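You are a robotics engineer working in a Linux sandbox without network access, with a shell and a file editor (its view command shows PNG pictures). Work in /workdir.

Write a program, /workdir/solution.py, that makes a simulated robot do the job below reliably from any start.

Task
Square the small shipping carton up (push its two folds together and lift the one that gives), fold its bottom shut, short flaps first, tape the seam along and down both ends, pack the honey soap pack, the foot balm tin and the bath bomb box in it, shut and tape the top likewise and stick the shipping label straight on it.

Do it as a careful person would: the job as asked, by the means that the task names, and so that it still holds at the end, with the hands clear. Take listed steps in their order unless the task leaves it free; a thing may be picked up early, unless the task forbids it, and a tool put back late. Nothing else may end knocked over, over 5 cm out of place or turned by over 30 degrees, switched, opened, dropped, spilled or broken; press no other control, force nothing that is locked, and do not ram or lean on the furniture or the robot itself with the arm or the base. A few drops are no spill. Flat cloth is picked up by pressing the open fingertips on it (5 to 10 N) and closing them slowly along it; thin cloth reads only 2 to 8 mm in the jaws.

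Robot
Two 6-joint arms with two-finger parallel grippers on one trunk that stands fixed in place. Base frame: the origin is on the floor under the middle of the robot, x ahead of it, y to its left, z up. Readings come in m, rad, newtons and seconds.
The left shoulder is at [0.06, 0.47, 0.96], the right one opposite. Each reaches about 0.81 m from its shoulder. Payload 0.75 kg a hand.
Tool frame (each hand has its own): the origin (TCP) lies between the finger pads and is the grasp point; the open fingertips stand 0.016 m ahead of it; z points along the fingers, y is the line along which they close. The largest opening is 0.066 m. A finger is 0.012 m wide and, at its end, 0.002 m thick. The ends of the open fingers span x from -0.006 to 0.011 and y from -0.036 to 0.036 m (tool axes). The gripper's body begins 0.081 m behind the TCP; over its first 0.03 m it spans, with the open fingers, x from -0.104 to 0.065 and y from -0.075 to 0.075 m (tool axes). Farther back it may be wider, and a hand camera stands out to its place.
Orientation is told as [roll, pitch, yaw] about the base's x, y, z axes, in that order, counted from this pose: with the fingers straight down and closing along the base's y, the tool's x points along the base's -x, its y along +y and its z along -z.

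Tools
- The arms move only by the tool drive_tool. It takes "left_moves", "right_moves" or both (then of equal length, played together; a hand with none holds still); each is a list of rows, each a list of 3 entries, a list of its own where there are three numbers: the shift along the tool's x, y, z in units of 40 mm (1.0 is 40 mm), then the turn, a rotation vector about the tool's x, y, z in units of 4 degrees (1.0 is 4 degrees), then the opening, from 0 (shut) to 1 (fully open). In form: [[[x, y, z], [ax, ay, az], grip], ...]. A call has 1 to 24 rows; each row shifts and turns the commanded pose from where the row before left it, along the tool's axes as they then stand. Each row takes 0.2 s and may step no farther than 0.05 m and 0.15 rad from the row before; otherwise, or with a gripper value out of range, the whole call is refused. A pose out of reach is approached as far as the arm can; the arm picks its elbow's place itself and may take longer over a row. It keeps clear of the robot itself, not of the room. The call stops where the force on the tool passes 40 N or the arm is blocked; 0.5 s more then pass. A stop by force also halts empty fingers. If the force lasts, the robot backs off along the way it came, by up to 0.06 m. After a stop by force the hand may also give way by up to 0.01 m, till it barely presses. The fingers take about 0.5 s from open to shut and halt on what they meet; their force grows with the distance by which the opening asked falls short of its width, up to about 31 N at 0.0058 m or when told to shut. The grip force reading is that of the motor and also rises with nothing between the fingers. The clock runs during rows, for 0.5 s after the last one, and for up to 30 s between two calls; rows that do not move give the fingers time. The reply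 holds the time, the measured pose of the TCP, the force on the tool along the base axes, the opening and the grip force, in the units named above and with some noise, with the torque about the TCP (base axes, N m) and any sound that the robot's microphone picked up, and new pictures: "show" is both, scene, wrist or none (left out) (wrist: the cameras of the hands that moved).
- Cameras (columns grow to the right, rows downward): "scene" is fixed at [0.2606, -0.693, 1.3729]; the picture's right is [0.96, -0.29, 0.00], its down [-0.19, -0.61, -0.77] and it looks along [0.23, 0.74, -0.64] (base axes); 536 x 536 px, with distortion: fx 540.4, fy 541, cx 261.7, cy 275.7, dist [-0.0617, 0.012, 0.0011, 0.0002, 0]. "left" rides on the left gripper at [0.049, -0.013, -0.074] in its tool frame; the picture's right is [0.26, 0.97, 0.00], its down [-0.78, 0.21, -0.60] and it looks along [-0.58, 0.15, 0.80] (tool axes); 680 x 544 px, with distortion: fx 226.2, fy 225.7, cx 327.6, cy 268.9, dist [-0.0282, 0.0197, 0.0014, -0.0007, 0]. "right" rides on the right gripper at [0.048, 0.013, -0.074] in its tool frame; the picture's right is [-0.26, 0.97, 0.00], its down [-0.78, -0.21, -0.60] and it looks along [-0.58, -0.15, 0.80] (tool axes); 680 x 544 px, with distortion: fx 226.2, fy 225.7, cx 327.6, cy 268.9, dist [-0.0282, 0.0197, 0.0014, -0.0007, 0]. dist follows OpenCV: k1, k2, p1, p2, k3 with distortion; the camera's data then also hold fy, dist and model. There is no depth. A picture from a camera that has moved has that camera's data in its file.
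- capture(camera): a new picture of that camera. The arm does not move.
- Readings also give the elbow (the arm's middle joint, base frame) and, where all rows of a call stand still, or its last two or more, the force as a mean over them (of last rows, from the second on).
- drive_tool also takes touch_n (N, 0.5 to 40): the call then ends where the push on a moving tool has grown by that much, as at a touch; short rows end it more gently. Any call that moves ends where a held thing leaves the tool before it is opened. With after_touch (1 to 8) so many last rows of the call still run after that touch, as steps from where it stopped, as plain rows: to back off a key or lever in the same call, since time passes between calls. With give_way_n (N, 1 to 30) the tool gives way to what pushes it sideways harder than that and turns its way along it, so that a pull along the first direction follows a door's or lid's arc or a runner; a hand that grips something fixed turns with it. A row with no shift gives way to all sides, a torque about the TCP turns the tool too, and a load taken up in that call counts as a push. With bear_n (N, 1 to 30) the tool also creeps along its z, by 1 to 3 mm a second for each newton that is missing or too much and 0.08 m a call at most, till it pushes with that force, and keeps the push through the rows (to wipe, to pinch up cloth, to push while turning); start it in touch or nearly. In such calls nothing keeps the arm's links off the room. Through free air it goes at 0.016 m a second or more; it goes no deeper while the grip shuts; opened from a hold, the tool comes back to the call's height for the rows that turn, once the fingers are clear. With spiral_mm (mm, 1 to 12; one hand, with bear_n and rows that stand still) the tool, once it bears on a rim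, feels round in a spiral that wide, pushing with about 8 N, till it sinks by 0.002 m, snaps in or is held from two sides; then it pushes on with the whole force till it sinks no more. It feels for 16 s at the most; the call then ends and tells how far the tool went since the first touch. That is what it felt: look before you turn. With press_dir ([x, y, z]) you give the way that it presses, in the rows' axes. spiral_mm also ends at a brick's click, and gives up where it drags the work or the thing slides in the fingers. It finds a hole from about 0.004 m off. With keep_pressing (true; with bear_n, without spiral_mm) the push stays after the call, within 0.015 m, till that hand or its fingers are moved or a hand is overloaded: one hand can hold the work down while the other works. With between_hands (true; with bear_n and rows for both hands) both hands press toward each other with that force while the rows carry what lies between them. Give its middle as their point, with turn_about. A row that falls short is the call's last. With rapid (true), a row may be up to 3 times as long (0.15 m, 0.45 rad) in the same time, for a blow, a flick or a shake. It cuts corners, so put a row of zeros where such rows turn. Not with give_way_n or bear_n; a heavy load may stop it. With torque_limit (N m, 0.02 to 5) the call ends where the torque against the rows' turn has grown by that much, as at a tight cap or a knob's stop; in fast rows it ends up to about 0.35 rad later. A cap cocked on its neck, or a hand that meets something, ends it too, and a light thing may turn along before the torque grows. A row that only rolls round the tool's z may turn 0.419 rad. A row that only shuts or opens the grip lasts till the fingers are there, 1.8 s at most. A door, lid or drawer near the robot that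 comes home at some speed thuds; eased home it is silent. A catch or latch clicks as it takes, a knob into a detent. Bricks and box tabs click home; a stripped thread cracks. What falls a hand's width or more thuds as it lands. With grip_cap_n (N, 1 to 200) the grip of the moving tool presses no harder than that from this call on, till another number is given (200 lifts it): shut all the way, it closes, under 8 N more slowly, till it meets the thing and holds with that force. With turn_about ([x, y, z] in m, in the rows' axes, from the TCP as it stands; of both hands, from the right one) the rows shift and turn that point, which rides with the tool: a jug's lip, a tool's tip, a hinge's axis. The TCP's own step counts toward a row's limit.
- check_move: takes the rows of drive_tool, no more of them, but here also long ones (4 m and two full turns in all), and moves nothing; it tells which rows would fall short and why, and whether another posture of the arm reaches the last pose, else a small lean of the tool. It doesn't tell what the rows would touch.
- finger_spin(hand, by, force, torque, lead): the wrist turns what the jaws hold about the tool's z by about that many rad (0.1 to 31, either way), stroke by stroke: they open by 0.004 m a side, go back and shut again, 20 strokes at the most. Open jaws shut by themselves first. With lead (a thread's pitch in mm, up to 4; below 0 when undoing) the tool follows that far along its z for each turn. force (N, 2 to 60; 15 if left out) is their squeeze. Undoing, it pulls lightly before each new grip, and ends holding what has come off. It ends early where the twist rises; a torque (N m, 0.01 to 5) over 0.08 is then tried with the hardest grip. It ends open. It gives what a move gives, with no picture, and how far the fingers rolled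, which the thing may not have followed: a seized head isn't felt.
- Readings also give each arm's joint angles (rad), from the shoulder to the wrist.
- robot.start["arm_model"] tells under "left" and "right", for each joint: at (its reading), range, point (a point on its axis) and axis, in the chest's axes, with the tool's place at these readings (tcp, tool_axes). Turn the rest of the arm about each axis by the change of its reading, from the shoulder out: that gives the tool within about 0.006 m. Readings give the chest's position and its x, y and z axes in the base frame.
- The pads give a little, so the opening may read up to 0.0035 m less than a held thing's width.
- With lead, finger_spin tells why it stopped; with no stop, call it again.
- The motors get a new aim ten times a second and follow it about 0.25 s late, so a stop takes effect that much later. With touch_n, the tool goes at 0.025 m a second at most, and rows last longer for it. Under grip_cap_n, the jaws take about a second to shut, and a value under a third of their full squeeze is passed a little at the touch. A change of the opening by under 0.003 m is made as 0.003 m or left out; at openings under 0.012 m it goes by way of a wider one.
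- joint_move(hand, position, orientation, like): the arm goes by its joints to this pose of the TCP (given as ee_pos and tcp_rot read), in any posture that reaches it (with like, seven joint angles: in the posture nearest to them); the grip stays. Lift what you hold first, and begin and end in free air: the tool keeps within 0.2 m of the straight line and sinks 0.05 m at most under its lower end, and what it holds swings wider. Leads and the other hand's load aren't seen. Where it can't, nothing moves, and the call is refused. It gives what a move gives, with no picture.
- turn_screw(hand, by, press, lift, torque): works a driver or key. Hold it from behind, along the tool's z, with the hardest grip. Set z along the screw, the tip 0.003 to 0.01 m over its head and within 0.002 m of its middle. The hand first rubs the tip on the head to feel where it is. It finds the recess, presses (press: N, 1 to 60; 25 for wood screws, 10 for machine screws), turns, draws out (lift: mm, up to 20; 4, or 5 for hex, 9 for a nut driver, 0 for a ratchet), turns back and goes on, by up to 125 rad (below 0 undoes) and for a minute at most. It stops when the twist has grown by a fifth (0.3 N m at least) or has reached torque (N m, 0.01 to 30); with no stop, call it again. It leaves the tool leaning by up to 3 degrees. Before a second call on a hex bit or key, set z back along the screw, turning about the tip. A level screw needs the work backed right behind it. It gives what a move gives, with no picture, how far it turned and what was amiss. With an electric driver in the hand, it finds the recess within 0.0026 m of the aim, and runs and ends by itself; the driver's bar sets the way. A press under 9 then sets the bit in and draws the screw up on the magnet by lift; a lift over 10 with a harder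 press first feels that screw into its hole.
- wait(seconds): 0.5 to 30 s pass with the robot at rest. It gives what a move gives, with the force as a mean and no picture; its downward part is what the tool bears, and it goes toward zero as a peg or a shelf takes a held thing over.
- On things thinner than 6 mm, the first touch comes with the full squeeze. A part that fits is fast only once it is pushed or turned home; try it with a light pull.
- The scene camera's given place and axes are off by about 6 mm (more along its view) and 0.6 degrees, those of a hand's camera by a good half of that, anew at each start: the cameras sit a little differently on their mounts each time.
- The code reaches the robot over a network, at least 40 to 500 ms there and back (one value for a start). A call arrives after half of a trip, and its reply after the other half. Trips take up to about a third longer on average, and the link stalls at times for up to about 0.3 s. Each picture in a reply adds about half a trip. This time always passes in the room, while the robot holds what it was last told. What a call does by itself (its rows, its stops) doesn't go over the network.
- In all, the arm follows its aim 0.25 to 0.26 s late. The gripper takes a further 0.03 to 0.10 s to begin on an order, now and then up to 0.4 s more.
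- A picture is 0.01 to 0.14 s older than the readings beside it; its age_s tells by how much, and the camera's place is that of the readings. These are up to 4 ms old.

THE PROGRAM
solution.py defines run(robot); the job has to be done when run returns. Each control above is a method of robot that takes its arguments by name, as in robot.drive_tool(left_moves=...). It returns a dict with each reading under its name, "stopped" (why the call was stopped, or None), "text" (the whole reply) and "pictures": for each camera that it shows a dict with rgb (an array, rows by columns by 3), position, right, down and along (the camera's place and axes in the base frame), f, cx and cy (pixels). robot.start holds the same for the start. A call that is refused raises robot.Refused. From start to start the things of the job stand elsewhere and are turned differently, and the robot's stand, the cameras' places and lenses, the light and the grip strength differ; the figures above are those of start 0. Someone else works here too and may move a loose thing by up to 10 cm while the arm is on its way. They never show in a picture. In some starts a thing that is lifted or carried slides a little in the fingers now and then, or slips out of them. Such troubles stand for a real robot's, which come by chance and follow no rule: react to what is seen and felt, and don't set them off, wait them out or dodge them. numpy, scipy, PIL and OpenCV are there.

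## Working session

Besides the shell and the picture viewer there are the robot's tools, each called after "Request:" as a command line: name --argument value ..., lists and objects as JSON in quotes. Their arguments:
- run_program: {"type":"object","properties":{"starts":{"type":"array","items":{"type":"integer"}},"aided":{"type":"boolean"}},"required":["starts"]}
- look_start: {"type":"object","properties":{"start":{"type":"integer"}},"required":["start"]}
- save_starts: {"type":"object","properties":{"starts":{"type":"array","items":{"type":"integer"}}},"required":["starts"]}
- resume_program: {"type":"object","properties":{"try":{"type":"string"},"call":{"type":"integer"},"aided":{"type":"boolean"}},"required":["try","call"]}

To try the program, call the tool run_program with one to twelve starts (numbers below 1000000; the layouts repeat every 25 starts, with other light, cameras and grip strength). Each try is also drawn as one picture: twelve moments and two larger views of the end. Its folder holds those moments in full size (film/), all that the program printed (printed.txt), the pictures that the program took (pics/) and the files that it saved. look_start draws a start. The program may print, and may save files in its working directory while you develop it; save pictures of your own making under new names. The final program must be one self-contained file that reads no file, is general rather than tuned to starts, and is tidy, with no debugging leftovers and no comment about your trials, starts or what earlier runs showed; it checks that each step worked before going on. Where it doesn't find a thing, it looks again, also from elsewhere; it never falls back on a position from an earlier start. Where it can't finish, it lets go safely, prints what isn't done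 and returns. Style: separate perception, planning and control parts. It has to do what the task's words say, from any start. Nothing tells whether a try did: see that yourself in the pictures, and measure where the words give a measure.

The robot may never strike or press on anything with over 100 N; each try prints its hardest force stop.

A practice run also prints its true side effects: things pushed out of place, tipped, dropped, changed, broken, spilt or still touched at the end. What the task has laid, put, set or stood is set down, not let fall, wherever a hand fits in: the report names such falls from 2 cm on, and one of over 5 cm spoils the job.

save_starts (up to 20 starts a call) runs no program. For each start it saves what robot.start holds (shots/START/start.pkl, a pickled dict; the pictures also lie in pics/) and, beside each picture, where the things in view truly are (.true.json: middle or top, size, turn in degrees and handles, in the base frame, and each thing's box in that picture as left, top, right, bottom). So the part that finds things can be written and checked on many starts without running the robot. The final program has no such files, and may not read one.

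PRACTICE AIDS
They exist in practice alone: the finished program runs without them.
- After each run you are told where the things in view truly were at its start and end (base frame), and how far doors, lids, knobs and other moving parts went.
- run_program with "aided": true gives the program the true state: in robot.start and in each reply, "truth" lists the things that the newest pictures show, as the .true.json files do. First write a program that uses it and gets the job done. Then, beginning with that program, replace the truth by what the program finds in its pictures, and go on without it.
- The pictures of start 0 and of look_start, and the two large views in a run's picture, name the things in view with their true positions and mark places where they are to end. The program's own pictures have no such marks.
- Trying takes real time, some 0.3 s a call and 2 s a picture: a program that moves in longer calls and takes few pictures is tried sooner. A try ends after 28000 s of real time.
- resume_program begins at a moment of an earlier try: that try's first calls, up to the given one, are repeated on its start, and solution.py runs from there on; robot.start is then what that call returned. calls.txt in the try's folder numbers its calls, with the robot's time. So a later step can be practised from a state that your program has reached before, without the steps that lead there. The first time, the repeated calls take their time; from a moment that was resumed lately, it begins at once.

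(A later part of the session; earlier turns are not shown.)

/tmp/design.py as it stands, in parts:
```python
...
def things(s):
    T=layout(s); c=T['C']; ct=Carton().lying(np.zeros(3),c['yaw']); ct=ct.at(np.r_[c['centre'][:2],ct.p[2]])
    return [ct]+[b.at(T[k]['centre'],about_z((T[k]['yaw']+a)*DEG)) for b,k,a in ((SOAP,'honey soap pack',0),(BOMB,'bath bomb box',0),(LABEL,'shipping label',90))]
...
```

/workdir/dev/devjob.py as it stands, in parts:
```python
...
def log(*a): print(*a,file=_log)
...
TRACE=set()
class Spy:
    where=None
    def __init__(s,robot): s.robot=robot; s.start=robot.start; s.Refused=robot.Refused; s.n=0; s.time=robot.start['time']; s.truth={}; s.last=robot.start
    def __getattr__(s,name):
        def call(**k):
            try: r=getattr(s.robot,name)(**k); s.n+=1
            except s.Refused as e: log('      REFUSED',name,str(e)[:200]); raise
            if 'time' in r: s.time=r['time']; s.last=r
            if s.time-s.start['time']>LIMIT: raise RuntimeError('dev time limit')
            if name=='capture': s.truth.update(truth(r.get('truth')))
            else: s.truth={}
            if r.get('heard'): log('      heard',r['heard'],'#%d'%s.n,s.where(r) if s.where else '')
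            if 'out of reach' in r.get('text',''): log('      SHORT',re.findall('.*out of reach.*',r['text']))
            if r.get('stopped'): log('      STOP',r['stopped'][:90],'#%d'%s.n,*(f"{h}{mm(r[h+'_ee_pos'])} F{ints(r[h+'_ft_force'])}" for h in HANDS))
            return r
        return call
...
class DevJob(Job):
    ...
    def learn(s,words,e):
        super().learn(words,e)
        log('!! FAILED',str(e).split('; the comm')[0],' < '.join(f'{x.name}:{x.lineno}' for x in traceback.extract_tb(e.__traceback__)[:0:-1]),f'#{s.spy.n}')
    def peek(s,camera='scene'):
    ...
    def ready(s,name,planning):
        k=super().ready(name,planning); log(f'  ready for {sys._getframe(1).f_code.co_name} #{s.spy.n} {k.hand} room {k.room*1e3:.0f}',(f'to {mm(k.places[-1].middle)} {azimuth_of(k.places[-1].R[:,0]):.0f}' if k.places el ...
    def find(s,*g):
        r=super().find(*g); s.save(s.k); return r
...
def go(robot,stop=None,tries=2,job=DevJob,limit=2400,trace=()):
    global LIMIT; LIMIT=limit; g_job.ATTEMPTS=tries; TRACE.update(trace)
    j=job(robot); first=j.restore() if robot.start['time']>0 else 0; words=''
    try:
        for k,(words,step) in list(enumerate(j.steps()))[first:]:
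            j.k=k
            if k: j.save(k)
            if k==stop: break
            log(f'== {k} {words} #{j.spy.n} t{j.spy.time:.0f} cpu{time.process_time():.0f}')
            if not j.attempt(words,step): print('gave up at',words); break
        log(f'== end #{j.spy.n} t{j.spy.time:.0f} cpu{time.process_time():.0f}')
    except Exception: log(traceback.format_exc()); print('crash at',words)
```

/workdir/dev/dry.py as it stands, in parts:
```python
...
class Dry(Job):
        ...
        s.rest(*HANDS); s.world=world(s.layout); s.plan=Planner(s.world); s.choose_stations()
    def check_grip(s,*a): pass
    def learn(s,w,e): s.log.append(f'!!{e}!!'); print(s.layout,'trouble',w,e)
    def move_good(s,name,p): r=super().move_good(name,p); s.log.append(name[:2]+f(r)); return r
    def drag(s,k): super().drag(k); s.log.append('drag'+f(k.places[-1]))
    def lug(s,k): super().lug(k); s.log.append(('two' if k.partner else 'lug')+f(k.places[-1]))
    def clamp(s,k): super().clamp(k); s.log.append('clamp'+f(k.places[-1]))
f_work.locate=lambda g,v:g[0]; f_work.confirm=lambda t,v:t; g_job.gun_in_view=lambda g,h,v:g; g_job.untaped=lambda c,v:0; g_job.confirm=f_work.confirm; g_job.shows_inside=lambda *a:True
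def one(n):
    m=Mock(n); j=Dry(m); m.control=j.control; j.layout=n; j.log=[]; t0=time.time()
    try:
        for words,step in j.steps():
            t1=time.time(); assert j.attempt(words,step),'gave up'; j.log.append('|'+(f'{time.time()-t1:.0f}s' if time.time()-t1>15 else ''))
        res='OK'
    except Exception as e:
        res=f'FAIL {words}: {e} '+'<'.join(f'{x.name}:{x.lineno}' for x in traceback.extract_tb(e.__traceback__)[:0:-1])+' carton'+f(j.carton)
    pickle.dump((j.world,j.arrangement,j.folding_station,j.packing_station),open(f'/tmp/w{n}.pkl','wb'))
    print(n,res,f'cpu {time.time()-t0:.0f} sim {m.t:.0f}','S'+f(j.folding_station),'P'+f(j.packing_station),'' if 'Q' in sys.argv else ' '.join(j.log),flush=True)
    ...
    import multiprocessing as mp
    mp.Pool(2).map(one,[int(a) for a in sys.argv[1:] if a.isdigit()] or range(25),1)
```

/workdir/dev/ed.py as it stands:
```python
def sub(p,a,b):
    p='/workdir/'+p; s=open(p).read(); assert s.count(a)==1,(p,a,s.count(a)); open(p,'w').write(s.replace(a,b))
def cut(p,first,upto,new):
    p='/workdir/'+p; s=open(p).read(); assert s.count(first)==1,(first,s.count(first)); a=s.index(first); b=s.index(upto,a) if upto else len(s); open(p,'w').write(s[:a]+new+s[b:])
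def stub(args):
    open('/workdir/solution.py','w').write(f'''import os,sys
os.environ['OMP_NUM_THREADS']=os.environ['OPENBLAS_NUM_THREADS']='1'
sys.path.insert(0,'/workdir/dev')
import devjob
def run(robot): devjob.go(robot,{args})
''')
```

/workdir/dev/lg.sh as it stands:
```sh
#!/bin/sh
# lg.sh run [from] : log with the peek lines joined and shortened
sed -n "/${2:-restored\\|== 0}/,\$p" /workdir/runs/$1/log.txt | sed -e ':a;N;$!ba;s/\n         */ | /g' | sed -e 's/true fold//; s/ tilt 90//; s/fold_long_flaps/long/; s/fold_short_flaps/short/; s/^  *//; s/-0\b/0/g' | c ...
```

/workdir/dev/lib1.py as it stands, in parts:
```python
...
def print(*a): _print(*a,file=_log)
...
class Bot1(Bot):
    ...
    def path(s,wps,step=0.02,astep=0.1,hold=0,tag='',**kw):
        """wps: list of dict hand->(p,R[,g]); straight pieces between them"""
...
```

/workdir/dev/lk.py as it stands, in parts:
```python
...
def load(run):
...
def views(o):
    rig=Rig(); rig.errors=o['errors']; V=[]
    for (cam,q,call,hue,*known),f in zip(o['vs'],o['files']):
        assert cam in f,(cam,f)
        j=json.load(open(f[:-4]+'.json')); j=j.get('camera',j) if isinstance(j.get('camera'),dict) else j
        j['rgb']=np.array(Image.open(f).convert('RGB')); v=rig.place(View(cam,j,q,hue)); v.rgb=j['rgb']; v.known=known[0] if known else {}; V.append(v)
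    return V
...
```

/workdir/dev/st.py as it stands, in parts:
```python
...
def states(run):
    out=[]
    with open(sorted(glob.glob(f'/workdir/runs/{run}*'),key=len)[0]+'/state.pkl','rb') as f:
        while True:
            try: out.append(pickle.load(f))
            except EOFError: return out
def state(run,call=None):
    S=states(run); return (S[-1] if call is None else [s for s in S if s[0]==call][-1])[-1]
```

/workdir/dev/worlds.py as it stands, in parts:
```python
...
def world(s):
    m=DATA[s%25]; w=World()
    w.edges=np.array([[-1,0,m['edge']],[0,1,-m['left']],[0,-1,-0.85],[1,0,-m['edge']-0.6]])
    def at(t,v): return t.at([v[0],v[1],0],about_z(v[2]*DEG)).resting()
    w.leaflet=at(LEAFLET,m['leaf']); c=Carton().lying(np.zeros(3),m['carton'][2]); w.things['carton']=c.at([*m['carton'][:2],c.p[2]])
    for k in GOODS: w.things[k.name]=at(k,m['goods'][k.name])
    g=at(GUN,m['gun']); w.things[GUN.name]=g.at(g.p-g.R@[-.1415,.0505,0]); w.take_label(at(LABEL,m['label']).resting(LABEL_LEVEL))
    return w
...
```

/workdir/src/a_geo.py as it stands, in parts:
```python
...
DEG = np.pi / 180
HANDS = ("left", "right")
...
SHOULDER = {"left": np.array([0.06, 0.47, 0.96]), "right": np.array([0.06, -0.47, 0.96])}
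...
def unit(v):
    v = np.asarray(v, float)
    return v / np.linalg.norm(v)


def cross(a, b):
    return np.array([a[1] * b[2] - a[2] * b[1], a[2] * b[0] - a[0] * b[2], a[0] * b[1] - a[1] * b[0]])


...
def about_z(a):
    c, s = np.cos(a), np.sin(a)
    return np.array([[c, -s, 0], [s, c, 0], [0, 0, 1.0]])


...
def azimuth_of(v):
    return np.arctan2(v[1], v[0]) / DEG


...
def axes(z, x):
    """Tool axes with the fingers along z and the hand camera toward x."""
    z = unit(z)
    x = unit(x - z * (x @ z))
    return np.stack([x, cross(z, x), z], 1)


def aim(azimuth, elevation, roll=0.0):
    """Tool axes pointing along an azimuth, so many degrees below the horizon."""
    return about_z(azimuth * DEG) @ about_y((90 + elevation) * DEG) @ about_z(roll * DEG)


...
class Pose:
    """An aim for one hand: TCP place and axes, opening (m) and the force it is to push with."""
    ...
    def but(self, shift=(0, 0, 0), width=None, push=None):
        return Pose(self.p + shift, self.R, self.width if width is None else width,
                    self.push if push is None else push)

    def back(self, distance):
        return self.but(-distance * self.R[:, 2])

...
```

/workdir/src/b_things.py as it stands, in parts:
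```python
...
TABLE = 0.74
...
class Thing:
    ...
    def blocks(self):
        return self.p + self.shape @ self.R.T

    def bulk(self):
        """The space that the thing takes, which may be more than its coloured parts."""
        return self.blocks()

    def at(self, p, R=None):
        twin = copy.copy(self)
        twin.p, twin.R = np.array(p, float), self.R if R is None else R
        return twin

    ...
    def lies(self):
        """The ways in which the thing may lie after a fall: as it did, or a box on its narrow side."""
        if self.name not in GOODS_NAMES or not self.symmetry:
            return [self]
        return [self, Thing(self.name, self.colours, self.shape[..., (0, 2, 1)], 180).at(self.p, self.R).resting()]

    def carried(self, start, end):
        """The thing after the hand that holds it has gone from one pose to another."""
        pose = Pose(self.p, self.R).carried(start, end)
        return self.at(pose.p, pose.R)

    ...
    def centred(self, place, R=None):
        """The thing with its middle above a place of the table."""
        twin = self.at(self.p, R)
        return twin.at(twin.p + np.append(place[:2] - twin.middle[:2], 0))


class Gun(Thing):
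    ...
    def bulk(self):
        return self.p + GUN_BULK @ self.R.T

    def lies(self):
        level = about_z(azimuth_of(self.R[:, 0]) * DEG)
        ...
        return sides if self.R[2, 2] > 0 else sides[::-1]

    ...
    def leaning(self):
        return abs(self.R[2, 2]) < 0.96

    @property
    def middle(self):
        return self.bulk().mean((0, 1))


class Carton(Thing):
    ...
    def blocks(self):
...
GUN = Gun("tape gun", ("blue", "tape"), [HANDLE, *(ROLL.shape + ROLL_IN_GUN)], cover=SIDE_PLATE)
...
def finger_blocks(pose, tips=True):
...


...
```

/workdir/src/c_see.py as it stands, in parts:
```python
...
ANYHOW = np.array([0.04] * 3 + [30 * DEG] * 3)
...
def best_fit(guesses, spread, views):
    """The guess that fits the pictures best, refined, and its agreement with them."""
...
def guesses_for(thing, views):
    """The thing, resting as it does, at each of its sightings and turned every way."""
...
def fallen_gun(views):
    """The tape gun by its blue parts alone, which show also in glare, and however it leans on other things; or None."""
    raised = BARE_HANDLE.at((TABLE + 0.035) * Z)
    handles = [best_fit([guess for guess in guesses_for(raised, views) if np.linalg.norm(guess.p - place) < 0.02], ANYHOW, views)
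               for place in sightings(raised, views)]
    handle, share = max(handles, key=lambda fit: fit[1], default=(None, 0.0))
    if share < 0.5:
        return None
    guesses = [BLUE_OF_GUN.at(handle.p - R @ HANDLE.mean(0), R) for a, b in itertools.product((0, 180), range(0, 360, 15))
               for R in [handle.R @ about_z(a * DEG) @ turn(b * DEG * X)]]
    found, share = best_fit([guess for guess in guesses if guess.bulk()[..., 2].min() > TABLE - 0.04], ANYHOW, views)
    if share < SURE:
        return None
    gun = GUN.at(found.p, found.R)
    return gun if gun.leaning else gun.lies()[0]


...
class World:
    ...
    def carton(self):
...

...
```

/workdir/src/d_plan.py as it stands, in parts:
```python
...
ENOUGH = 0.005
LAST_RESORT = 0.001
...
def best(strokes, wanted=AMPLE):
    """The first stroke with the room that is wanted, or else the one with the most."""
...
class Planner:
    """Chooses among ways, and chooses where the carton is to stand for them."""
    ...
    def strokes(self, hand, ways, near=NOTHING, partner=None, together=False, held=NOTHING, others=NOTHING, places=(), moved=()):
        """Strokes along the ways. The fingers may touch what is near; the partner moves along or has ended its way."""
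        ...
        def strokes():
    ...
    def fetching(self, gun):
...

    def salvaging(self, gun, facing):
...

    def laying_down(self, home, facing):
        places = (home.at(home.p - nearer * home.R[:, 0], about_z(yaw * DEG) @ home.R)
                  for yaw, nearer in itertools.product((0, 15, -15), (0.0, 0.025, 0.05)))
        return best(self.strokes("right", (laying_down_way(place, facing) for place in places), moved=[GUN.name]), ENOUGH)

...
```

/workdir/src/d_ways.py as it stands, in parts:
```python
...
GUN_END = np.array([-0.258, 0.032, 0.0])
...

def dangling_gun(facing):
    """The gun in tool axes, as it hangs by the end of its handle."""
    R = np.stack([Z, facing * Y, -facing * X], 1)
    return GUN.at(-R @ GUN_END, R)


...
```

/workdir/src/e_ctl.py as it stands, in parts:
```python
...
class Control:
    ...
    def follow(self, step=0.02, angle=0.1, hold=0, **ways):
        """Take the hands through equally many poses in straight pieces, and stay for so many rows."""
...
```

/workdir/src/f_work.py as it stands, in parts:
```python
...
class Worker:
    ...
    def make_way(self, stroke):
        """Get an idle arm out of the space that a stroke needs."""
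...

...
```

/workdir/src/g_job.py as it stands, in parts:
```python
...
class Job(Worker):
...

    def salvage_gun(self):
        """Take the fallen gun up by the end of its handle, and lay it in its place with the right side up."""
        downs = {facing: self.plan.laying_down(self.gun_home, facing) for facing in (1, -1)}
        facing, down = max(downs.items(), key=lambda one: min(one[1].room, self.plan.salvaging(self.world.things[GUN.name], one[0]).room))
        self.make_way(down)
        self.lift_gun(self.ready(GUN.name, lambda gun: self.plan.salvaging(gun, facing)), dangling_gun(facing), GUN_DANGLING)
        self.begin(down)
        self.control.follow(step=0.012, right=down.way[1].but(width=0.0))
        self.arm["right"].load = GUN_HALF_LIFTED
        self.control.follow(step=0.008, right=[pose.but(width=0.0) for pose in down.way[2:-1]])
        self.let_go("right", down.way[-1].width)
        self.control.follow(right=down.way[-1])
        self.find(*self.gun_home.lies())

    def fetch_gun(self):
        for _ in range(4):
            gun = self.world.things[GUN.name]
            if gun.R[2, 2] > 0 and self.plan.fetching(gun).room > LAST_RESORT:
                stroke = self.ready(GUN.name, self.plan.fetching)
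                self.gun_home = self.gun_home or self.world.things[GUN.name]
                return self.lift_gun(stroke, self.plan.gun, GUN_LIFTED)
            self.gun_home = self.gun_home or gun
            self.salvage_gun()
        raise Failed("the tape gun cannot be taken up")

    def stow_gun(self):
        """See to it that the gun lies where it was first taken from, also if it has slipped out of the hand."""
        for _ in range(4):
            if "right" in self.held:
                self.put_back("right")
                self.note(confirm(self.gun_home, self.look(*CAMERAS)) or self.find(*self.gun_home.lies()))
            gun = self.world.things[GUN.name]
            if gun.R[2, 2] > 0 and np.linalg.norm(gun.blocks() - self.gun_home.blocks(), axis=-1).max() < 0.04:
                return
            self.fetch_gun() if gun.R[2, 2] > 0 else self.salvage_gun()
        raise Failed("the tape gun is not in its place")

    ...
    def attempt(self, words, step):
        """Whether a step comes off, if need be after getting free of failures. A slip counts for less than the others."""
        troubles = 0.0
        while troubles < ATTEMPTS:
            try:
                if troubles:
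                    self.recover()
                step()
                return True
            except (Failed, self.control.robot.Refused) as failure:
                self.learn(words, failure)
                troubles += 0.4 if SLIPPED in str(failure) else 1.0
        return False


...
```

```bash
cd /workdir && export OMP_NUM_THREADS=1 && PYTHONPATH=dev:$PYTHONPATH python3 - <<'E'
from ed import *
sub('src/c_see.py','''    handles = [best_fit([guess for guess in guesses_for(raised, views) if np.linalg.norm(guess.p - place) < 0.02], ANYHOW, views)
''','''    handles = [best_fit([raised.centred(place, about_z(a * DEG)) for a in range(0, 180, 15)], ANYHOW, views)
''')
sub('src/d_ways.py','''def dangling_gun(facing):
''','''def tugging_ways(gun, hand, goal):
    """Onto the end of the gun's handle however it lies, and a little way toward a goal, so that it comes to lie flat and free."""
    end = gun.p + gun.R @ GUN_END
    pull = 0.12 * unit((goal - gun.middle) * (1, 1, 0))
    for elevation, swerve, facing in itertools.product((90, 70, 55, 40), (0, 40, -40, 180), (1, -1)):
        fingers = aim(azimuth_of(end - SHOULDER[hand]) + swerve, elevation)[:, 2]
        grip = Pose(end, axes(fingers, facing * gun.R[:, 0]), 0.056)
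        grip = grip.but(max(0.0, TABLE + 0.003 - finger_blocks(grip)[..., 2].min()) * Z)
        if abs(fingers @ gun.R[:, 0]) < 0.8 and grip.p[2] < end[2] + 0.015:
            yield [grip.back(0.07), grip, grip.but(pull + 0.005 * Z), grip.but(pull).back(0.07)]


def dangling_gun(facing):
''')
sub('src/d_plan.py','''    def laying_down(self, home, facing):
''','''    def tugging(self, gun, home):
        return best((stroke for hand in HANDS[::-1] for stroke in self.strokes(
            hand, tugging_ways(gun, hand, home.middle), gun.bulk(), others=self.world.carton.blocks(), moved=[GUN.name])), ENOUGH)

    def laying_down(self, home, facing):
''')
cut('src/g_job.py','    def salvage_gun(self):','        self.make_way(down)','''    def tug_gun(self):
        stroke = self.ready(GUN.name, lambda gun: self.plan.tugging(gun, self.gun_home))
        gun, (_, grip, pulled, _) = self.world.things[GUN.name], stroke.way
        self.follow(stroke, 1, step=0.01)
        self.control.grip(**{stroke.hand: 0.0})
        self.control.follow(step=0.008, **{stroke.hand: pulled.but(width=0.0)})
        self.follow(stroke, 2, hold=4)
        self.follow(stroke, 3)
        self.find(*gun.carried(grip, pulled).lies())

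    def salvage_gun(self):
        """Take the fallen gun up by the end of its handle, and lay it in its place with the right side up."""
        gun = self.world.things[GUN.name]
        downs = {facing: self.plan.laying_down(self.gun_home, facing) for facing in (1, -1)}
        facing, down = max(downs.items(), key=lambda one: min(one[1].room, self.plan.salvaging(gun, one[0]).room))
        if gun.leaning or self.plan.salvaging(gun, facing).room <= LAST_RESORT:
            return self.tug_gun()
''')
sub('src/g_job.py','''            if gun.R[2, 2] > 0 and self.plan.fetching(gun).room > LAST_RESORT:''','''            if gun.upright and self.plan.fetching(gun).room > LAST_RESORT:''')
sub('src/g_job.py','''            if gun.R[2, 2] > 0 and np.linalg.norm(gun.blocks()''','''            if gun.upright and np.linalg.norm(gun.blocks()''')
sub('src/g_job.py','''self.fetch_gun() if gun.R[2, 2] > 0 else self.salvage_gun()''','''self.fetch_gun() if gun.upright else self.salvage_gun()''')
sub('src/g_job.py','''    def fetch_gun(self):
        for _ in range(4):''','''    def fetch_gun(self):
        for _ in range(6):''')
sub('src/g_job.py','''also if it has slipped out of the hand."""
        for _ in range(4):''','''also if it has slipped out of the hand."""
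        for _ in range(6):''')
sub('src/b_things.py','''        return abs(self.R[2, 2]) < 0.96
''','''        return abs(self.R[2, 2]) < 0.96

    @property
    def upright(self):
        return self.R[2, 2] > 0 and not self.leaning
''')
E
grep -n '^def axes' -A6 src/a_geo.py; cat > /tmp/g2.py <<'E'
import sys,time; sys.path.insert(0,'/workdir/dev')
from lk import *
mm=lambda v:(np.array(v)*1e3).round().astype(int)
L=load('087_start15'); g=fallen_gun(views(at(L,660))); s=state('087_start15',652); P=Planner(s['world']); print(mm(s['gun_home'].middle),s['held'],s['world'].things[GUN.name].middle)
k=P.tugging(g,s['gun_home']); print(k.room,k.hand,[mm(p.p) for p in k.way],k.way[1].R.round(2))
print([ (x[0],x[4]) for x in states('087_start15')][-8:])
E
python3 /tmp/g2.py
```

```text
75:def axes(z, x):
76-    """Tool axes with the fingers along z and the hand camera toward x."""
77-    z = unit(z)
78-    x = unit(x - z * (x @ z))
79-    return np.stack([x, cross(z, x), z], 1)
80-
81-
[ 502 -573  768] {} [ 0.502 -0.573  0.768]
0.010923762806615134 right [array([ 715, -468,  834]), array([ 755, -467,  776]), array([ 665, -546,  781]), array([ 624, -547,  834])] [[ 0.21  0.79  0.57]
 [ 0.97 -0.25  0.  ]
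 [ 0.15  0.55 -0.82]]
[(769, 6), (782, 6), (892, 6), (912, 6), (925, 6), (1035, 6), (1055, 6), (1068, 6)]
```

```bash
cd /workdir && export OMP_NUM_THREADS=1 && PYTHONPATH=dev:$PYTHONPATH python3 - <<'E'
from ed import *
sub('src/g_job.py','except (Failed, self.control.robot.Refused) as failure:','except Exception as failure:')
sub('dev/devjob.py',"raise RuntimeError('dev time limit')","raise Limit('dev time limit')")
sub('dev/devjob.py',"class Spy:","class Limit(BaseException): pass\nclass Spy:")
sub('dev/devjob.py',"    except Exception: log(traceback.format_exc())","    except (Exception,Limit): log(traceback.format_exc())")
sub('dev/devjob.py',"log('!! FAILED',str(e)","log('!! FAILED' if isinstance(e,Failed) else '!! FAILED '+type(e).__name__,str(e)")
sub('dev/dry.py',"g_job.gun_in_view=lambda g,h,v:g;","g_job.gun_in_view=lambda g,h,v:hung();")
sub('dev/dry.py',"def one(n):","""import os
def hung():
    a,p={'low':(41.5,(0.139,0.028,0.146)),'high':(62,(0.176,0.017,0.096))}[os.environ.get('HANG','low')]; n=np.array([np.sin(a*DEG),0,np.cos(a*DEG)])
    return GUN_FROM_AHEAD.at(np.array(p),np.stack([n,-Y,cross(n,-Y)],1))
def one(n):""")
sub('dev/dry.py',"    def check_grip(s,*a): pass\n","""    def check_grip(s,*a): pass
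    def ready(s,name,planning):
        k=super().ready(name,planning)
        if k.room<0.004: s.log.append(f'<{sys._getframe(1).f_code.co_name} {k.room*1e3:.0f}>')
        return k
""")
sub('dev/dry.py',"mp.Pool(2)","mp.Pool(int(os.environ.get('POOL',2)))")
stub("tries=3,stop=8")
E
(POOL=1 nohup python3 dev/dry.py > /tmp/dry_low.txt 2>&1 &)
```

```text
(no output)
```

Request:
resume_program --try "087_start15" --call 652 --aided true

```text
start 15: the program ran to its end; ended at 1195 s after 207 calls; force stops 0; side effects: none; picture: runs/089_start15/film.png
truly, at the start (base frame, m): small shipping carton middle [0.51, -0.153, 0.742], turned -95.0 degrees; honey soap pack middle [0.471, 0.2, 0.754], turned 155.0 degrees; small shipping carton inside top [0.466, -0.149, 0.818], turned -95.0 degrees; foot balm tin middle [0.486, 0.04, 0.756], turned 83.0 degrees; bath bomb box middle [0.318, 0.09, 0.761], turned 85.0 degrees; shipping label middle [0.585, 0.125, 0.815], turned -90.0 degrees; label feeder middle [0.611, 0.125, 0.777], turned -90.0 degrees; small shipping carton front bottom flap middle [0.422, -0.144, 0.742], turned to 0.0 degrees (shut 90.0, open 0.0); small shipping carton left bottom flap middle [0.429, -0.11, 0.748], turned to 0.0 degrees (shut 90.0, open 0.0); small shipping carton back bottom flap middle [0.408, -0.294, 0.751], turned to 0.0 degrees (shut 90.0, open 0.0); small shipping carton left wall middle [0.514, -0.118, 0.748], turned to 2.0 degrees (shut 90.0, open 0.0); small shipping carton back wall middle [0.496, -0.302, 0.751], turned to 178.0 degrees (shut 90.0, open 0.0); small shipping carton left top flap middle [0.598, -0.126, 0.748], turned to 0.0 degrees (shut 90.0, open 0.0); small shipping carton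 front top flap middle [0.599, -0.161, 0.742], turned to 0.0 degrees (shut 90.0, open 0.0); small shipping carton back top flap middle [0.585, -0.31, 0.751], turned to 0.0 degrees (shut 90.0, open 0.0)
truly, at the end (base frame, m): small shipping carton middle [0.379, -0.136, 0.866], turned -40.0 degrees; honey soap pack middle [0.495, 0.427, 0.754], turned 174.0 degrees; small shipping carton inside top [0.428, -0.077, 0.911], turned -40.0 degrees; bath bomb box middle [0.442, 0.352, 0.761], turned 73.0 degrees; shipping label middle [0.585, 0.125, 0.815], turned -90.0 degrees; small shipping carton left bottom flap middle [0.372, -0.03, 0.91], turned to 95.2 degrees (shut 90.0, open 0.0); small shipping carton front bottom flap middle [0.403, -0.107, 0.917], turned to 90.5 degrees (shut 90.0, open 0.0); small shipping carton back bottom flap middle [0.454, -0.048, 0.917], turned to 90.7 degrees (shut 90.0, open 0.0); small shipping carton left wall middle [0.343, -0.006, 0.866], turned to 89.5 degrees (shut 90.0, open 0.0); small shipping carton right bottom flap middle [0.485, -0.125, 0.909], turned to 96.4 degrees (shut 90.0, open 0.0); small shipping carton back wall middle [0.479, -0.019, 0.866], turned to 90.5 degrees (shut 90.0, open 0.0); small shipping carton right wall middle [0.514, -0.15, 0.866], turned to 89.5 degrees (shut 90.0, open 0.0); small shipping carton left top flap middle [0.343, -0.006, 0.782], turned to 0.0 degrees (shut 90.0, open 0.0); small shipping carton front top flap middle [0.379, -0.136, 0.778], turned to 0.8 degrees (shut 90.0, open 0.0); label feeder middle [0.611, 0.125, 0.777], turned -90.0 degrees
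truly, parts that move: small shipping carton front bottom flap turns from 90 (shut) to 0 (open) degrees: 0 at the start, -0.5 to 90.6 on the way, 90.5 at the end; small shipping carton left bottom flap turns from 90 (shut) to 0 (open) degrees: 0 at the start, 0 to 159.5 on the way, 95.2 at the end; small shipping carton back bottom flap turns from 90 (shut) to 0 (open) degrees: 0 at the start, 0 to 90.7 on the way, 90.7 at the end; small shipping carton left wall turns from 90 (shut) to 0 (open) degrees: 2 at the start, 2 to 135 on the way, 89.5 at the end; small shipping carton back wall turns from 90 (shut) to 0 (open) degrees: 178 at the start, 45 to 178 on the way, 90.5 at the end; small shipping carton left top flap turns from 90 (shut) to 0 (open) degrees: 0 at the start, 0 to 0 on the way, 0 at the end; small shipping carton front top flap turns from 90 (shut) to 0 (open) degrees: 0 at the start, -1 to 5.6 on the way, 0.8 at the end; small shipping carton back top flap turns from 90 (shut) to 0 (open) degrees: 0 at the start, -1.5 to 3.4 on the way, 0.6 at the end
Trouble in the step 'tape the seam of the bottom': the work is out of reach
```

```bash
cd /workdir; sh dev/lg.sh 089_start15 restored 200 | grep -v '^press\|^let_go\|^free_h' | cut -c1-175 | head -52; cat /tmp/dry_low.txt | cut -c1-420
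```

```text
restored /workdir/runs/087_start15/state.pkl 652 6
== 6 tape the seam of the bottom #652 t904 cpu2
confirm #658 t910 None  0s
expected tape gun [481 -556 768] 5
locate #666 t919 tape gun [756 -350 787] 84 agree 0.55 7s
!! FAILED the work is out of reach make_way:153 < ready:163 < ready:111 < fetch_gun:182 < tape:236 #666
locate #679 t940 carton [435 -85 863] az-41.4 [91 51 54 94 92] err[2 -3 -3]~1  90.3 [53 53 96 95] [1 ? 0 0] yaw -41.0 agree 0.94 1s
confirm #686 t947 None  0s
expected tape gun [756 -350 787] 84 err[4 -2 -5] yaw 85.0 tilt 51
locate #694 t956 tape gun [757 -351 783] 83 err[5 -3 -9] yaw 85.0 tilt 51 agree 0.62 6s
confirm #702 t969 tape gun [756 -352 783] 83 err[4 -4 -9] yaw 85.0 tilt 51 agree 0.64 0s
ready for tug_gun #705 right room 11 
tug_gun:154 #706 R[754 -467 774] lag[1 -1 2] a0.4 w55.8 F[-4 0 2]
tug_gun:155 #707 R[755 -468 775] lag[0 0 2] a0.5 w23.5 F[0 0 0]
tug_gun:156 #708 R[663 -544 777] lag[1 -3 5] a0.9 w21.8 F[3 0 -3]
tug_gun:157 #709 R[664 -545 781] lag[0 -2 0] a0.6 w55.8 F[2 0 -3]
tug_gun:158 #710 R[626 -546 834] lag[-2 -2 -1] a0.5 w55.8 F[3 1 -1]
locate #716 t989 tape gun [687 -424 769] 80 err[0 -1 0] yaw 81.0 tilt 0 agree 0.84 1s
confirm #724 t996 tape gun [687 -424 769] 80 err[0 -1 0] yaw 81.0 tilt 0 agree 0.84 0s
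ready for tug_gun #727 right room 12 
tug_gun:154 #728 R[685 -542 771] lag[1 1 -1] a0.2 w55.8 F[-3 -1 0]
tug_gun:155 #729 R[687 -543 772] lag[-1 2 -2] a0.6 w22.6 F[-2 -1 3]
tug_gun:156 #730 R[593 -612 775] lag[-1 -4 -1] a0.2 w22.3 F[3 0 -2]
tug_gun:157 #731 R[592 -615 776] lag[0 -1 -1] a0.3 w56.2 F[3 -1 -1]
tug_gun:158 #732 R[570 -613 836] lag[-1 -1 0] a0.4 w56.2 F[3 0 -1]
locate #738 t1016 tape gun [609 -492 769] 79 err[0 -1 0] yaw 80.0 tilt 0 agree 0.83 0s
confirm #746 t1024 tape gun [610 -492 769] 79 err[1 -1 0] yaw 80.0 tilt 0 agree 0.81 0s
ready for tug_gun #749 right room 12 
tug_gun:154 #750 R[604 -610 767] lag[2 0 1] a0.3 w56.0 F[-1 0 1]
tug_gun:155 #751 R[605 -610 767] lag[1 0 1] a0.3 w21.8 F[1 0 4]
tug_gun:156 #752 R[509 -681 771] lag[1 -1 3] a0.3 w21.8 F[3 -1 -4]
tug_gun:157 #753 R[510 -681 774] lag[0 0 0] a0.5 w55.8 F[1 0 -2]
tug_gun:158 #754 R[510 -681 840] lag[0 0 -1] a0.4 w55.8 F[1 -1 0]
locate #763 t1046 tape gun [512 -563 769] 77 err[0 -1 0] yaw 78.0 tilt 0 agree 0.74 5s
confirm #769 t1056 tape gun [513 -563 769] 78 err[1 -1 0] yaw 78.0 tilt 0 agree 0.75 0s
ready for fetch_gun #770 right room 12 
grasp:181 #771 R[518 -620 760] lag[2 1 2] a0.6 w45.8 F[0 -1 1]
grasp:184 #772 R[519 -620 760] lag[1 1 2] a0.5 w21.8 F[1 0 4]
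lift_gun:146 #773 R[520 -620 840] lag[0 1 1] a0.2 w21.9 F[-1 -1 -5]
lift_gun:148 #774 R[520 -621 1023] lag[-1 2 -1] a0.5 w21.8 F[-2 0 -5]
gun_in_view #786 t1081 tape gun [571 -243 1113] 136 err[4 -5 -6] yaw 131.0 tilt 91 agree 0.50 2s
confirm #792 t1088 carton [435 -84 863] az-41.1 [91 51 54 94 92] err[2 -3 -3]~1  90.3 [53 53 96 95] [? 1 ? 0] yaw -41.0 agree 0.88 0s
ready for tape #794 left room 12 
tape:239 #795 L[379 -38 941] lag[0 3 -10] a1.2 w30.8 F[0 0 7]
locate #801 t1099 carton [435 -84 863] az-40.8 [89 90 89 90 90] err[2 -2 -3]~1  89.5 [91 91 96 95] [? 1 0 0] yaw -41.0 agree 0.83 1s
set_roller:218 #802 R[596 -211 1045] lag[0 0 0] a0.5 w21.8 F[2 1 -4]
roller in hand [140 34 145] | [2 -3 -3]~1  89.5 [91 91 96 95] [? ? 0 0] yaw -40.0 tape gun [572 -199 985] 138 err[0 -2 -5] yaw 122.0 tilt 91
heard rip, rip #809 roller[107 0 -7]
roll_end:229 #809 R[572 -187 1103] lag[2 -4 2] a1.6 w23.2 F[0 -3 -5]
set_roller:218 #810 R[554 -176 1130] lag[1 0 0] a0.3 w21.8 F[4 1 -3]
heard rip #811 roller[102 -5 13]
roller in hand [140 34 145] | [2 -3 -3]~1  89.5 [91 91 96 95] [? ? 0 0] yaw -40.0 tape gun [557 -190 1064] 142 err[5 -5 -2] yaw 144.0 tilt 90
0 OK cpu 27 sim 1291 S(46,-2,-58) P(42,5,-60) | ba(49,42) ho(44,35) fo(59,42) | | lug(46,-2,-58) | | lug(48,-9,-43) | | | clamp(48,-9,-112) | lug(44,-7,-40) two(44,-7,-40) lug(42,5,-60) ho(41,1) fo(38,6) ba(43,9) | | lug(45,-6,-34) | | | | | |
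1 OK cpu 43 sim 1350 S(41,-2,-65) P(38,2,-60) | ho(49,42) ba(59,42) fo(49,32) | drag(41,-29,-90) drag(37,-22,-90) |25s lug(41,-17,-120) | lug(37,-10,-88) | lug(44,-9,-41) | | | clamp(44,-9,-111) | lug(43,-1,-44) two(43,-1,-44) lug(38,2,-60) ho(34,3) fo(36,-2) ba(42,1) | | lug(41,-3,-30) | | | | | |
2 OK cpu 36 sim 1304 S(42,-2,-45) P(38,2,-45) | ho(49,42) ba(59,42) fo(49,32) | drag(42,-22,-100) drag(39,-24,-100) |23s lug(40,-9,-40) | lug(40,-4,-45) | lug(43,-5,-36) | | | clamp(43,-5,-106) | lug(39,2,-43) two(39,2,-43) ho(39,-2) fo(34,2) ba(39,7) | | lug(40,0,-28) | | | | | |
3 trouble tape the seam of the bottom the seam is out of reach as the tape gun hangs
3 trouble tape the seam of the bottom the work is out of reach
3 trouble tape the seam of the bottom the work is out of reach
3 trouble tape the seam of the bottom the work is out of reach
3 FAIL tape the seam of the bottom: gave up  carton(37,-1,-28) cpu 32 sim 578 S(41,-2,-65) P(38,2,-60) | ho(49,42) fo(59,42) ba(49,32) | drag(49,-24,-90) drag(42,-19,-90) |20s lug(41,-2,-65) | | lug(43,-3,-36) | !!the seam is out of reach as the tape gun hangs!! clamp(37,-1,-28) !!the work is out of reach!! !!the work is out of reach!! !!the work is out of reach!!
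4 trouble tape the seam of the bottom the seam is out of reach as the tape gun hangs
4 OK cpu 60 sim 1479 S(43,-7,-84) P(39,7,-90) | ho(49,37) ba(59,37) fo(39,5) fo(39,37) | drag(43,-27,-83) |19s lug(45,-12,-113) | lug(43,-7,-84) | lug(49,-9,-43) | !!the seam is out of reach as the tape gun hangs!! clamp(44,-8,-38) <tug_gun 0> | | clamp(44,-8,-108) | lug(44,-7,-15) two(44,-7,-15) lug(39,7,-90) ho(42,10) fo(36,4) ba(42,5) |15s lug(40,9,-84) | lug(46,-8,-37) | | | | | |
5 trouble tape the seam of the bottom the seam is out of reach as the tape gun hangs
5 OK cpu 41 sim 1416 S(39,-2,-50) P(37,1,-45) | fo(49,32) ba(59,32) ho(37,5) ho(39,30) | drag(38,-31,-100) drag(34,-27,-100) |26s lug(36,-5,-40) | | | !!the seam is out of reach as the tape gun hangs!! clamp(34,-3,-25) | | clamp(35,-2,-50) clamp(34,-2,-120) | lug(38,-2,-45) two(38,-2,-45) lug(37,1,-45) ho(32,2) fo(41,2) ba(36,-3) | | lug(41,-6,-33) | | | | | |
6 OK cpu 48 sim 1363 S(42,-2,-45) P(38,2,-45) | ho(49,22) ba(37,25) fo(37,5) fo(62,25) | drag(36,-33,-90) drag(39,-22,-90) |25s lug(34,-8,-90) | lug(38,-8,-85) | lug(42,-9,-41) | | | clamp(42,-9,-111) | lug(39,-8,-42) two(39,-8,-42) lug(38,2,-45) ho(38,-2) fo(34,2) ba(38,6) | | lug(40,0,-28) | | | | | |
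7 trouble tape the seam of the bottom the seam is out of reach as the tape gun hangs
7 trouble tape the seam of the bottom the work is out of reach
7 trouble tape the seam of the bottom the work is out of reach
7 trouble tape the seam of the bottom the work is out of reach
7 FAIL tape the seam of the bottom: gave up  carton(36,1,-28) cpu 43 sim 618 S(42,-2,-45) P(38,2,-45) | fo(49,35) ba(59,35) ho(39,32) | drag(39,-31,-88) drag(39,-31,-90) drag(36,-20,-90) |26s lug(39,-10,-30) | lug(40,-4,-45) | lug(43,-3,-34) | !!the seam is out of reach as the tape gun hangs!! clamp(36,1,-28) !!the work is out of reach!! !!the work is out of reach!! !!the work is out of reach!!
8 trouble lay the label on the carton no free way for the arm
8 OK cpu 45 sim 1421 S(44,-2,-46) P(42,5,-60) | ho(49,27) ba(62,27) fo(37,27) | drag(42,-29,-96) drag(38,-24,-96) |27s lug(42,-9,-125) | lug(40,-8,-84) | lug(44,-9,-41) | <fetch_gun 3> | | clamp(44,-9,-111) | lug(41,-8,-26) two(41,-8,-26) lug(42,5,-60) ho(41,1) fo(37,6) ba(43,9) | | lug(40,0,-28) | <fetch_gun 3> | | !!no free way for the arm!! clamp(41,-5,-15) | | |
9 OK cpu 56 sim 1465 S(46,-2,-58) P(42,5,-60) | ho(49,40) ba(59,40) fo(39,40) | drag(51,-22,-97) drag(53,-22,-88) drag(52,-22,-84) drag(52,-22,-82) drag(44,-13,-82) drag(43,-5,-82) |28s lug(42,10,-82) | lug(43,6,-85) | lug(48,-9,-42) | | | clamp(48,-9,-112) | <bring 4> lug(46,-5,-77) lug(44,-1,-42) two(44,-1,-42) lug(42,5,-60) ho(41,1) fo(38,6) ba(43,9) | | lug(45,-6,-34) | | | clamp(45,-12,-30) | | |
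10 OK cpu 81 sim 1397 S(36,-5,-45) P(34,-2,-46) | ba(49,32) ho(59,32) fo(37,5) fo(39,32) | drag(39,-27,-90) drag(32,-17,-90) drag(31,-8,-90) <square_up 4> |47s lug(26,7,-90) | | lug(35,-6,-33) | | | clamp(33,-9,-50) clamp(33,-9,-120) | lug(34,-8,-29) two(34,-8,-29) lug(34,-2,-46) ho(34,-6) fo(34,3) ba(29,-2) | | lug(37,-12,-44) | | | | | |
11 trouble tape the seam of the bottom the seam is out of reach as the tape gun hangs
11 OK cpu 59 sim 1434 S(39,-2,-50) P(37,1,-45) | ho(49,42) ba(59,42) fo(49,32) | drag(38,-23,-94) |25s lug(34,-8,-34) | lug(35,-4,-38) | | !!the seam is out of reach as the tape gun hangs!! clamp(33,-1,-27) | | clamp(34,1,-51) clamp(34,1,-121) | lug(37,5,-44) two(37,5,-44) ho(33,6) fo(41,6) ba(37,1) | | lug(38,-12,-42) | | | | | |
12 OK cpu 40 sim 1319 S(44,-2,-46) P(42,5,-60) | ba(49,42) ho(57,37) fo(47,32) | drag(39,-23,-90) |21s lug(43,-8,-120) | lug(40,-8,-84) | lug(44,-9,-41) | | | clamp(44,-9,-111) | lug(41,-8,-27) two(41,-8,-27) lug(42,5,-60) ho(45,4) fo(37,6) ba(43,9) | | lug(40,0,-28) | | | | | |
13 OK cpu 29 sim 1313 S(42,-2,-45) P(38,2,-45) | ho(49,42) ba(59,42) fo(39,42) | drag(41,-23,-97) |16s lug(42,-2,-45) | | lug(42,-3,-34) | | | clamp(42,-3,-104) | lug(40,-12,-42) two(40,-12,-42) lug(38,2,-45) ho(38,-2) fo(34,2) ba(38,6) | | lug(39,-12,-41) | | | | | |
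14 OK cpu 37 sim 1388 S(39,-2,-50) P(37,1,-45) | ho(49,35) ba(59,35) fo(37,5) fo(39,35) | drag(35,-27,-102) |15s lug(32,-5,-72) | lug(35,-5,-75) | lug(38,-9,-41) | | | clamp(38,-9,-111) | lug(37,-8,-29) two(37,-8,-29) lug(37,1,-45) ho(32,2) fo(41,2) ba(36,-3) | | lug(40,-3,-29) | | | clamp(40,-8,-15) | | |
15 OK cpu 43 sim 1323 S(44,-2,-46) P(42,5,-60) | ho(49,27) ba(62,27) fo(37,27) | drag(39,-24,-95) |26s lug(39,-19,-95) | lug(40,-8,-84) | lug(44,-9,-41) | | | clamp(44,-9,-111) | lug(41,-8,-27) two(41,-8,-27) lug(42,5,-60) ho(41,1) fo(37,6) ba(43,9) | | lug(40,0,-28) | | | | | |
16 trouble tape the seam of the bottom the seam is out of reach as the tape gun hangs
16 OK cpu 46 sim 1485 S(41,-2,-65) P(38,2,-60) | ho(49,37) fo(59,37) ba(37,5) ba(39,37) | drag(37,-20,-75) drag(33,-22,-94) drag(37,-20,-94) |22s lug(41,-2,-65) | | lug(43,-3,-36) | !!the seam is out of reach as the tape gun hangs!! clamp(39,-4,-31) | | clamp(41,-5,-38) clamp(41,-5,-108) | lug(39,-14,-42) two(39,-14,-42) lug(38,2,-60) ho(34,3) fo(36,-2) ba(42,1) | | lug(40,0,-28) | | | | | |
17 OK cpu 40 sim 1354 S(40,-2,-50) P(37,1,-45) | ho(49,40) ba(59,40) fo(37,10) fo(39,40) | drag(36,-15,-100) drag(37,-21,-100) |21s lug(33,-6,-70) | lug(35,-5,-85) | lug(39,-9,-41) | | | clamp(39,-9,-111) | lug(38,-15,-42) two(38,-15,-42) lug(37,1,-45) ho(32,2) fo(41,2) ba(36,-3) | | lug(40,0,-28) | | | | | |
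18 OK cpu 39 sim 1438 S(40,-5,-65) P(37,2,-60) | ho(49,30) ba(62,30) fo(37,30) | drag(47,-32,-53) drag(41,-30,-83) drag(39,-31,-92) drag(36,-22,-92) |19s lug(40,-17,-122) | lug(37,-10,-88) | lug(42,-11,-42) | | | clamp(39,-12,-36) clamp(39,-12,-106) | lug(40,-11,-42) two(40,-11,-42) lug(37,2,-60) ho(33,3) fo(36,-2) ba(41,1) | | lug(41,-11,-41) | | | clamp(41,-15,-30) | | |
19 OK cpu 44 sim 1380 S(38,-2,-50) P(36,1,-46) | ho(49,40) fo(59,40) ba(39,40) | drag(37,-22,-92) drag(36,-14,-92) drag(34,-5,-92) |21s lug(34,-0,-62) | | lug(38,-4,-33) | | | clamp(34,-5,-50) clamp(34,-5,-120) | lug(38,-1,-44) two(38,-1,-44) lug(36,1,-46) ho(31,1) fo(35,-3) ba(40,1) | | lug(40,-6,-33) | | | | | |
20 trouble tape the seam of the bottom the seam is out of reach as the tape gun hangs
20 trouble tape the seam of the bottom the work is out of reach
20 trouble tape the seam of the bottom the work is out of reach
20 trouble tape the seam of the bottom the work is out of reach
20 FAIL tape the seam of the bottom: gave up  carton(44,-8,-39) cpu 41 sim 577 S(47,-2,-65) P(43,5,-63) | ho(49,40) ba(59,40) fo(39,40) | drag(46,-21,-91) |24s lug(46,-6,-61) | lug(46,-4,-75) | lug(49,-9,-42) | !!the seam is out of reach as the tape gun hangs!! clamp(44,-8,-39) !!the work is out of reach!! !!the work is out of reach!! !!the work is out of reach!!
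21 trouble tape the seam of the bottom the seam is out of reach as the tape gun hangs
21 trouble tape the seam of the bottom the work is out of reach
21 trouble tape the seam of the bottom the work is out of reach
21 trouble tape the seam of the bottom the work is out of reach
21 FAIL tape the seam of the bottom: gave up  carton(46,-7,-39) cpu 39 sim 586 S(46,-2,-85) P(46,8,-63) | ho(49,42) ba(59,42) fo(49,32) | drag(48,-16,-82) |23s lug(50,-1,-52) | lug(49,-1,-66) | lug(51,-7,-44) | <fetch_gun 4> !!the seam is out of reach as the tape gun hangs!! clamp(46,-7,-39) !!the work is out of reach!! !!the work is out of reach!! !!the work is out of reach!!
22 OK cpu 85 sim 1359 S(36,-5,-55) P(32,-1,-60) | ho(49,30) fo(62,30) ba(37,30) | drag(41,-30,-92) drag(37,-24,-92) drag(33,-7,-92) |58s lug(33,-2,-62) | | lug(33,-6,-34) | | | clamp(33,-5,-50) clamp(33,-5,-120) | lug(37,-8,-42) two(37,-8,-42) lug(32,-1,-60) ho(28,0) fo(31,-5) ba(36,-2) | | lug(37,-12,-44) | | | | | |
23 OK cpu 150 sim 1438 S(34,1,-35) P(33,2,-50) | fo(49,42) ho(57,37) ba(37,5) ba(44,35) | drag(32,4,-90) |49s lug(32,19,-60) | lug(32,12,-65) | lug(34,1,-25) | | | clamp(34,4,-51) clamp(34,4,-121) | lug(37,7,-44) two(37,7,-44) ho(33,7) fo(37,3) ba(41,7) | | <bring 3> lug(31,-5,-45) lug(36,-18,-47) |43s | | clamp(34,-24,-32) |21s | |
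24 trouble tape the seam of the bottom the seam is out of reach as the tape gun hangs
24 trouble tape the seam of the bottom the work is out of reach
24 trouble tape the seam of the bottom the work is out of reach
24 trouble tape the seam of the bottom the work is out of reach
24 FAIL tape the seam of the bottom: gave up  carton(44,-8,-39) cpu 44 sim 607 S(47,-2,-65) P(43,5,-63) | fo(49,42) ho(57,37) ba(44,35) | drag(49,-18,-85) drag(48,-18,-82) |24s lug(47,-8,-53) | lug(46,-4,-75) | lug(49,-9,-42) | !!the seam is out of reach as the tape gun hangs!! clamp(44,-8,-39) !!the work is out of reach!! !!the work is out of reach!! !!the work is out of reach!!
```

```bash
cd /workdir && sed -n '/^def gun_in_view/,/^def /p' src/c_see.py; sh dev/lg.sh 089_start15 'put the gun' 200 | grep -v '^press\|^let_go\|^free_h' | cut -c1-150 | head; for f in runs/08[479]_start*/log.txt; do echo $(echo $f | cut -c6-16) $(grep 'roller in hand' $f | awk '{print $4,$5,$6}' | uniq | tr '\n' ' '); done | grep '\['
```

```text
def gun_in_view(gun, hand, views):
    """The gun in the tool axes of the hand that holds it, as the pictures show it to have swung between the jaws."""
    hanging = Thing(gun.name, gun.colours, gun.blocks())
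    hanging.step_axes = hand.R
    guesses = [hanging.at(hand.p, hand.R @ about_y(a * DEG)) for a in range(-28, 29, 7)]
    found = max((refine([guess], [IN_JAWS], views, (14, 10, 7, 5, 3))[0] for guess in guesses),
                key=lambda one: agreement(one, views))
    if agreement(found, views) < 0.25:
        raise Failed("the tape gun does not hang from the hand as it should")
    return gun.carried(ORIGIN, found).carried(hand, ORIGIN)


def shows_inside(carton, good, views):
== 7 put the gun back and check the seam of the bottom #838 t1165 cpu33
put_back:211 #843 R[433 -580 896] lag[-3 1 -5] a0.8 w21.8 F[-1 -1 2]
put_back:213 #844 R[430 -579 765] lag[0 1 -1] a0.1 w21.9 F[-1 0 0]
put_back:216 #846 R[430 -580 871] lag[-1 1 -1] a0.4 w45.8 F[0 0 -1]
confirm #850 t1182 tape gun [490 -556 768] 4 err[3 -3 -1] yaw 4.0 tilt 0 agree 0.84 0s
locate #859 t1194 carton [431 -81 863] az-40.4 [90 77 77 90 90] err[2 -3 -3]~1  89.5 [90 91 96 95] [1 1 ? 0] yaw -40.0 agree 0.93 1s
untaped 0.00
== end #859 t1194 cpu35
084_start12 [172 20 97] [174 20 99] [164 29 92]
084_start13 [169 26 105] [171 25 107] [163 32 101] [170 24 108] [160 33 101] [170 25 104] [172 24 106] [162 33 99]
084_start14 [141 10 139] [144 10 143] [132 24 130] [139 13 142] [141 12 145] [129 26 131] [139 11 141] [143 10 146] [130 24 132] [142 11 140] [144 10 143] [132 24 129]
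084_start17 [135 18 141] [138 18 145] [129 28 134]
084_start3/ [139 23 143] [140 23 145] [133 32 136] [138 22 142] [140 21 144] [131 31 134] [137 22 141] [140 21 144] [132 31 134] [139 21 146] [138 22 145] [128 33 134] [141 20 141] [144 20 144] [133 32 132] [137 21 140] [139 21 142] [130 32 131] [141 21 142] [133 30 133] [141 21 139] [141 21 140] [132 31 130] [138 23 144] [130 32 135] [137 22 145] [137 22 146] [130 30 138]
084_start5/ [181 13 73] [183 12 74] [168 25 67] [148 14 132] [151 14 135] [139 27 122] [144 19 135] [147 18 139] [138 29 128] [148 8 127] [151 8 131] [138 22 118] [156 18 123] [159 18 125] [148 29 115] [149 12 128] [153 11 132] [140 25 119] [174 17 95] [176 17 96] [164 27 88] [144 15 136] [146 15 138] [135 27 126] [146 15 131] [148 14 133] [136 28 121] [175 14 86] [179 13 89] [163 27 80]
087_start11 [144 31 141] [139 30 143]
087_start16 [140 31 143] [144 32 141]
087_start17 [140 31 141] [176 33 91] [178 33 84] [145 32 140] [141 32 141] [137 32 147] [160 32 116] [137 31 146]
087_start19 [142 31 142] [144 31 142]
087_start3/ [143 34 144] [144 34 144]
087_start6/ [146 32 142] [139 32 148]
089_start15 [140 34 145]
```

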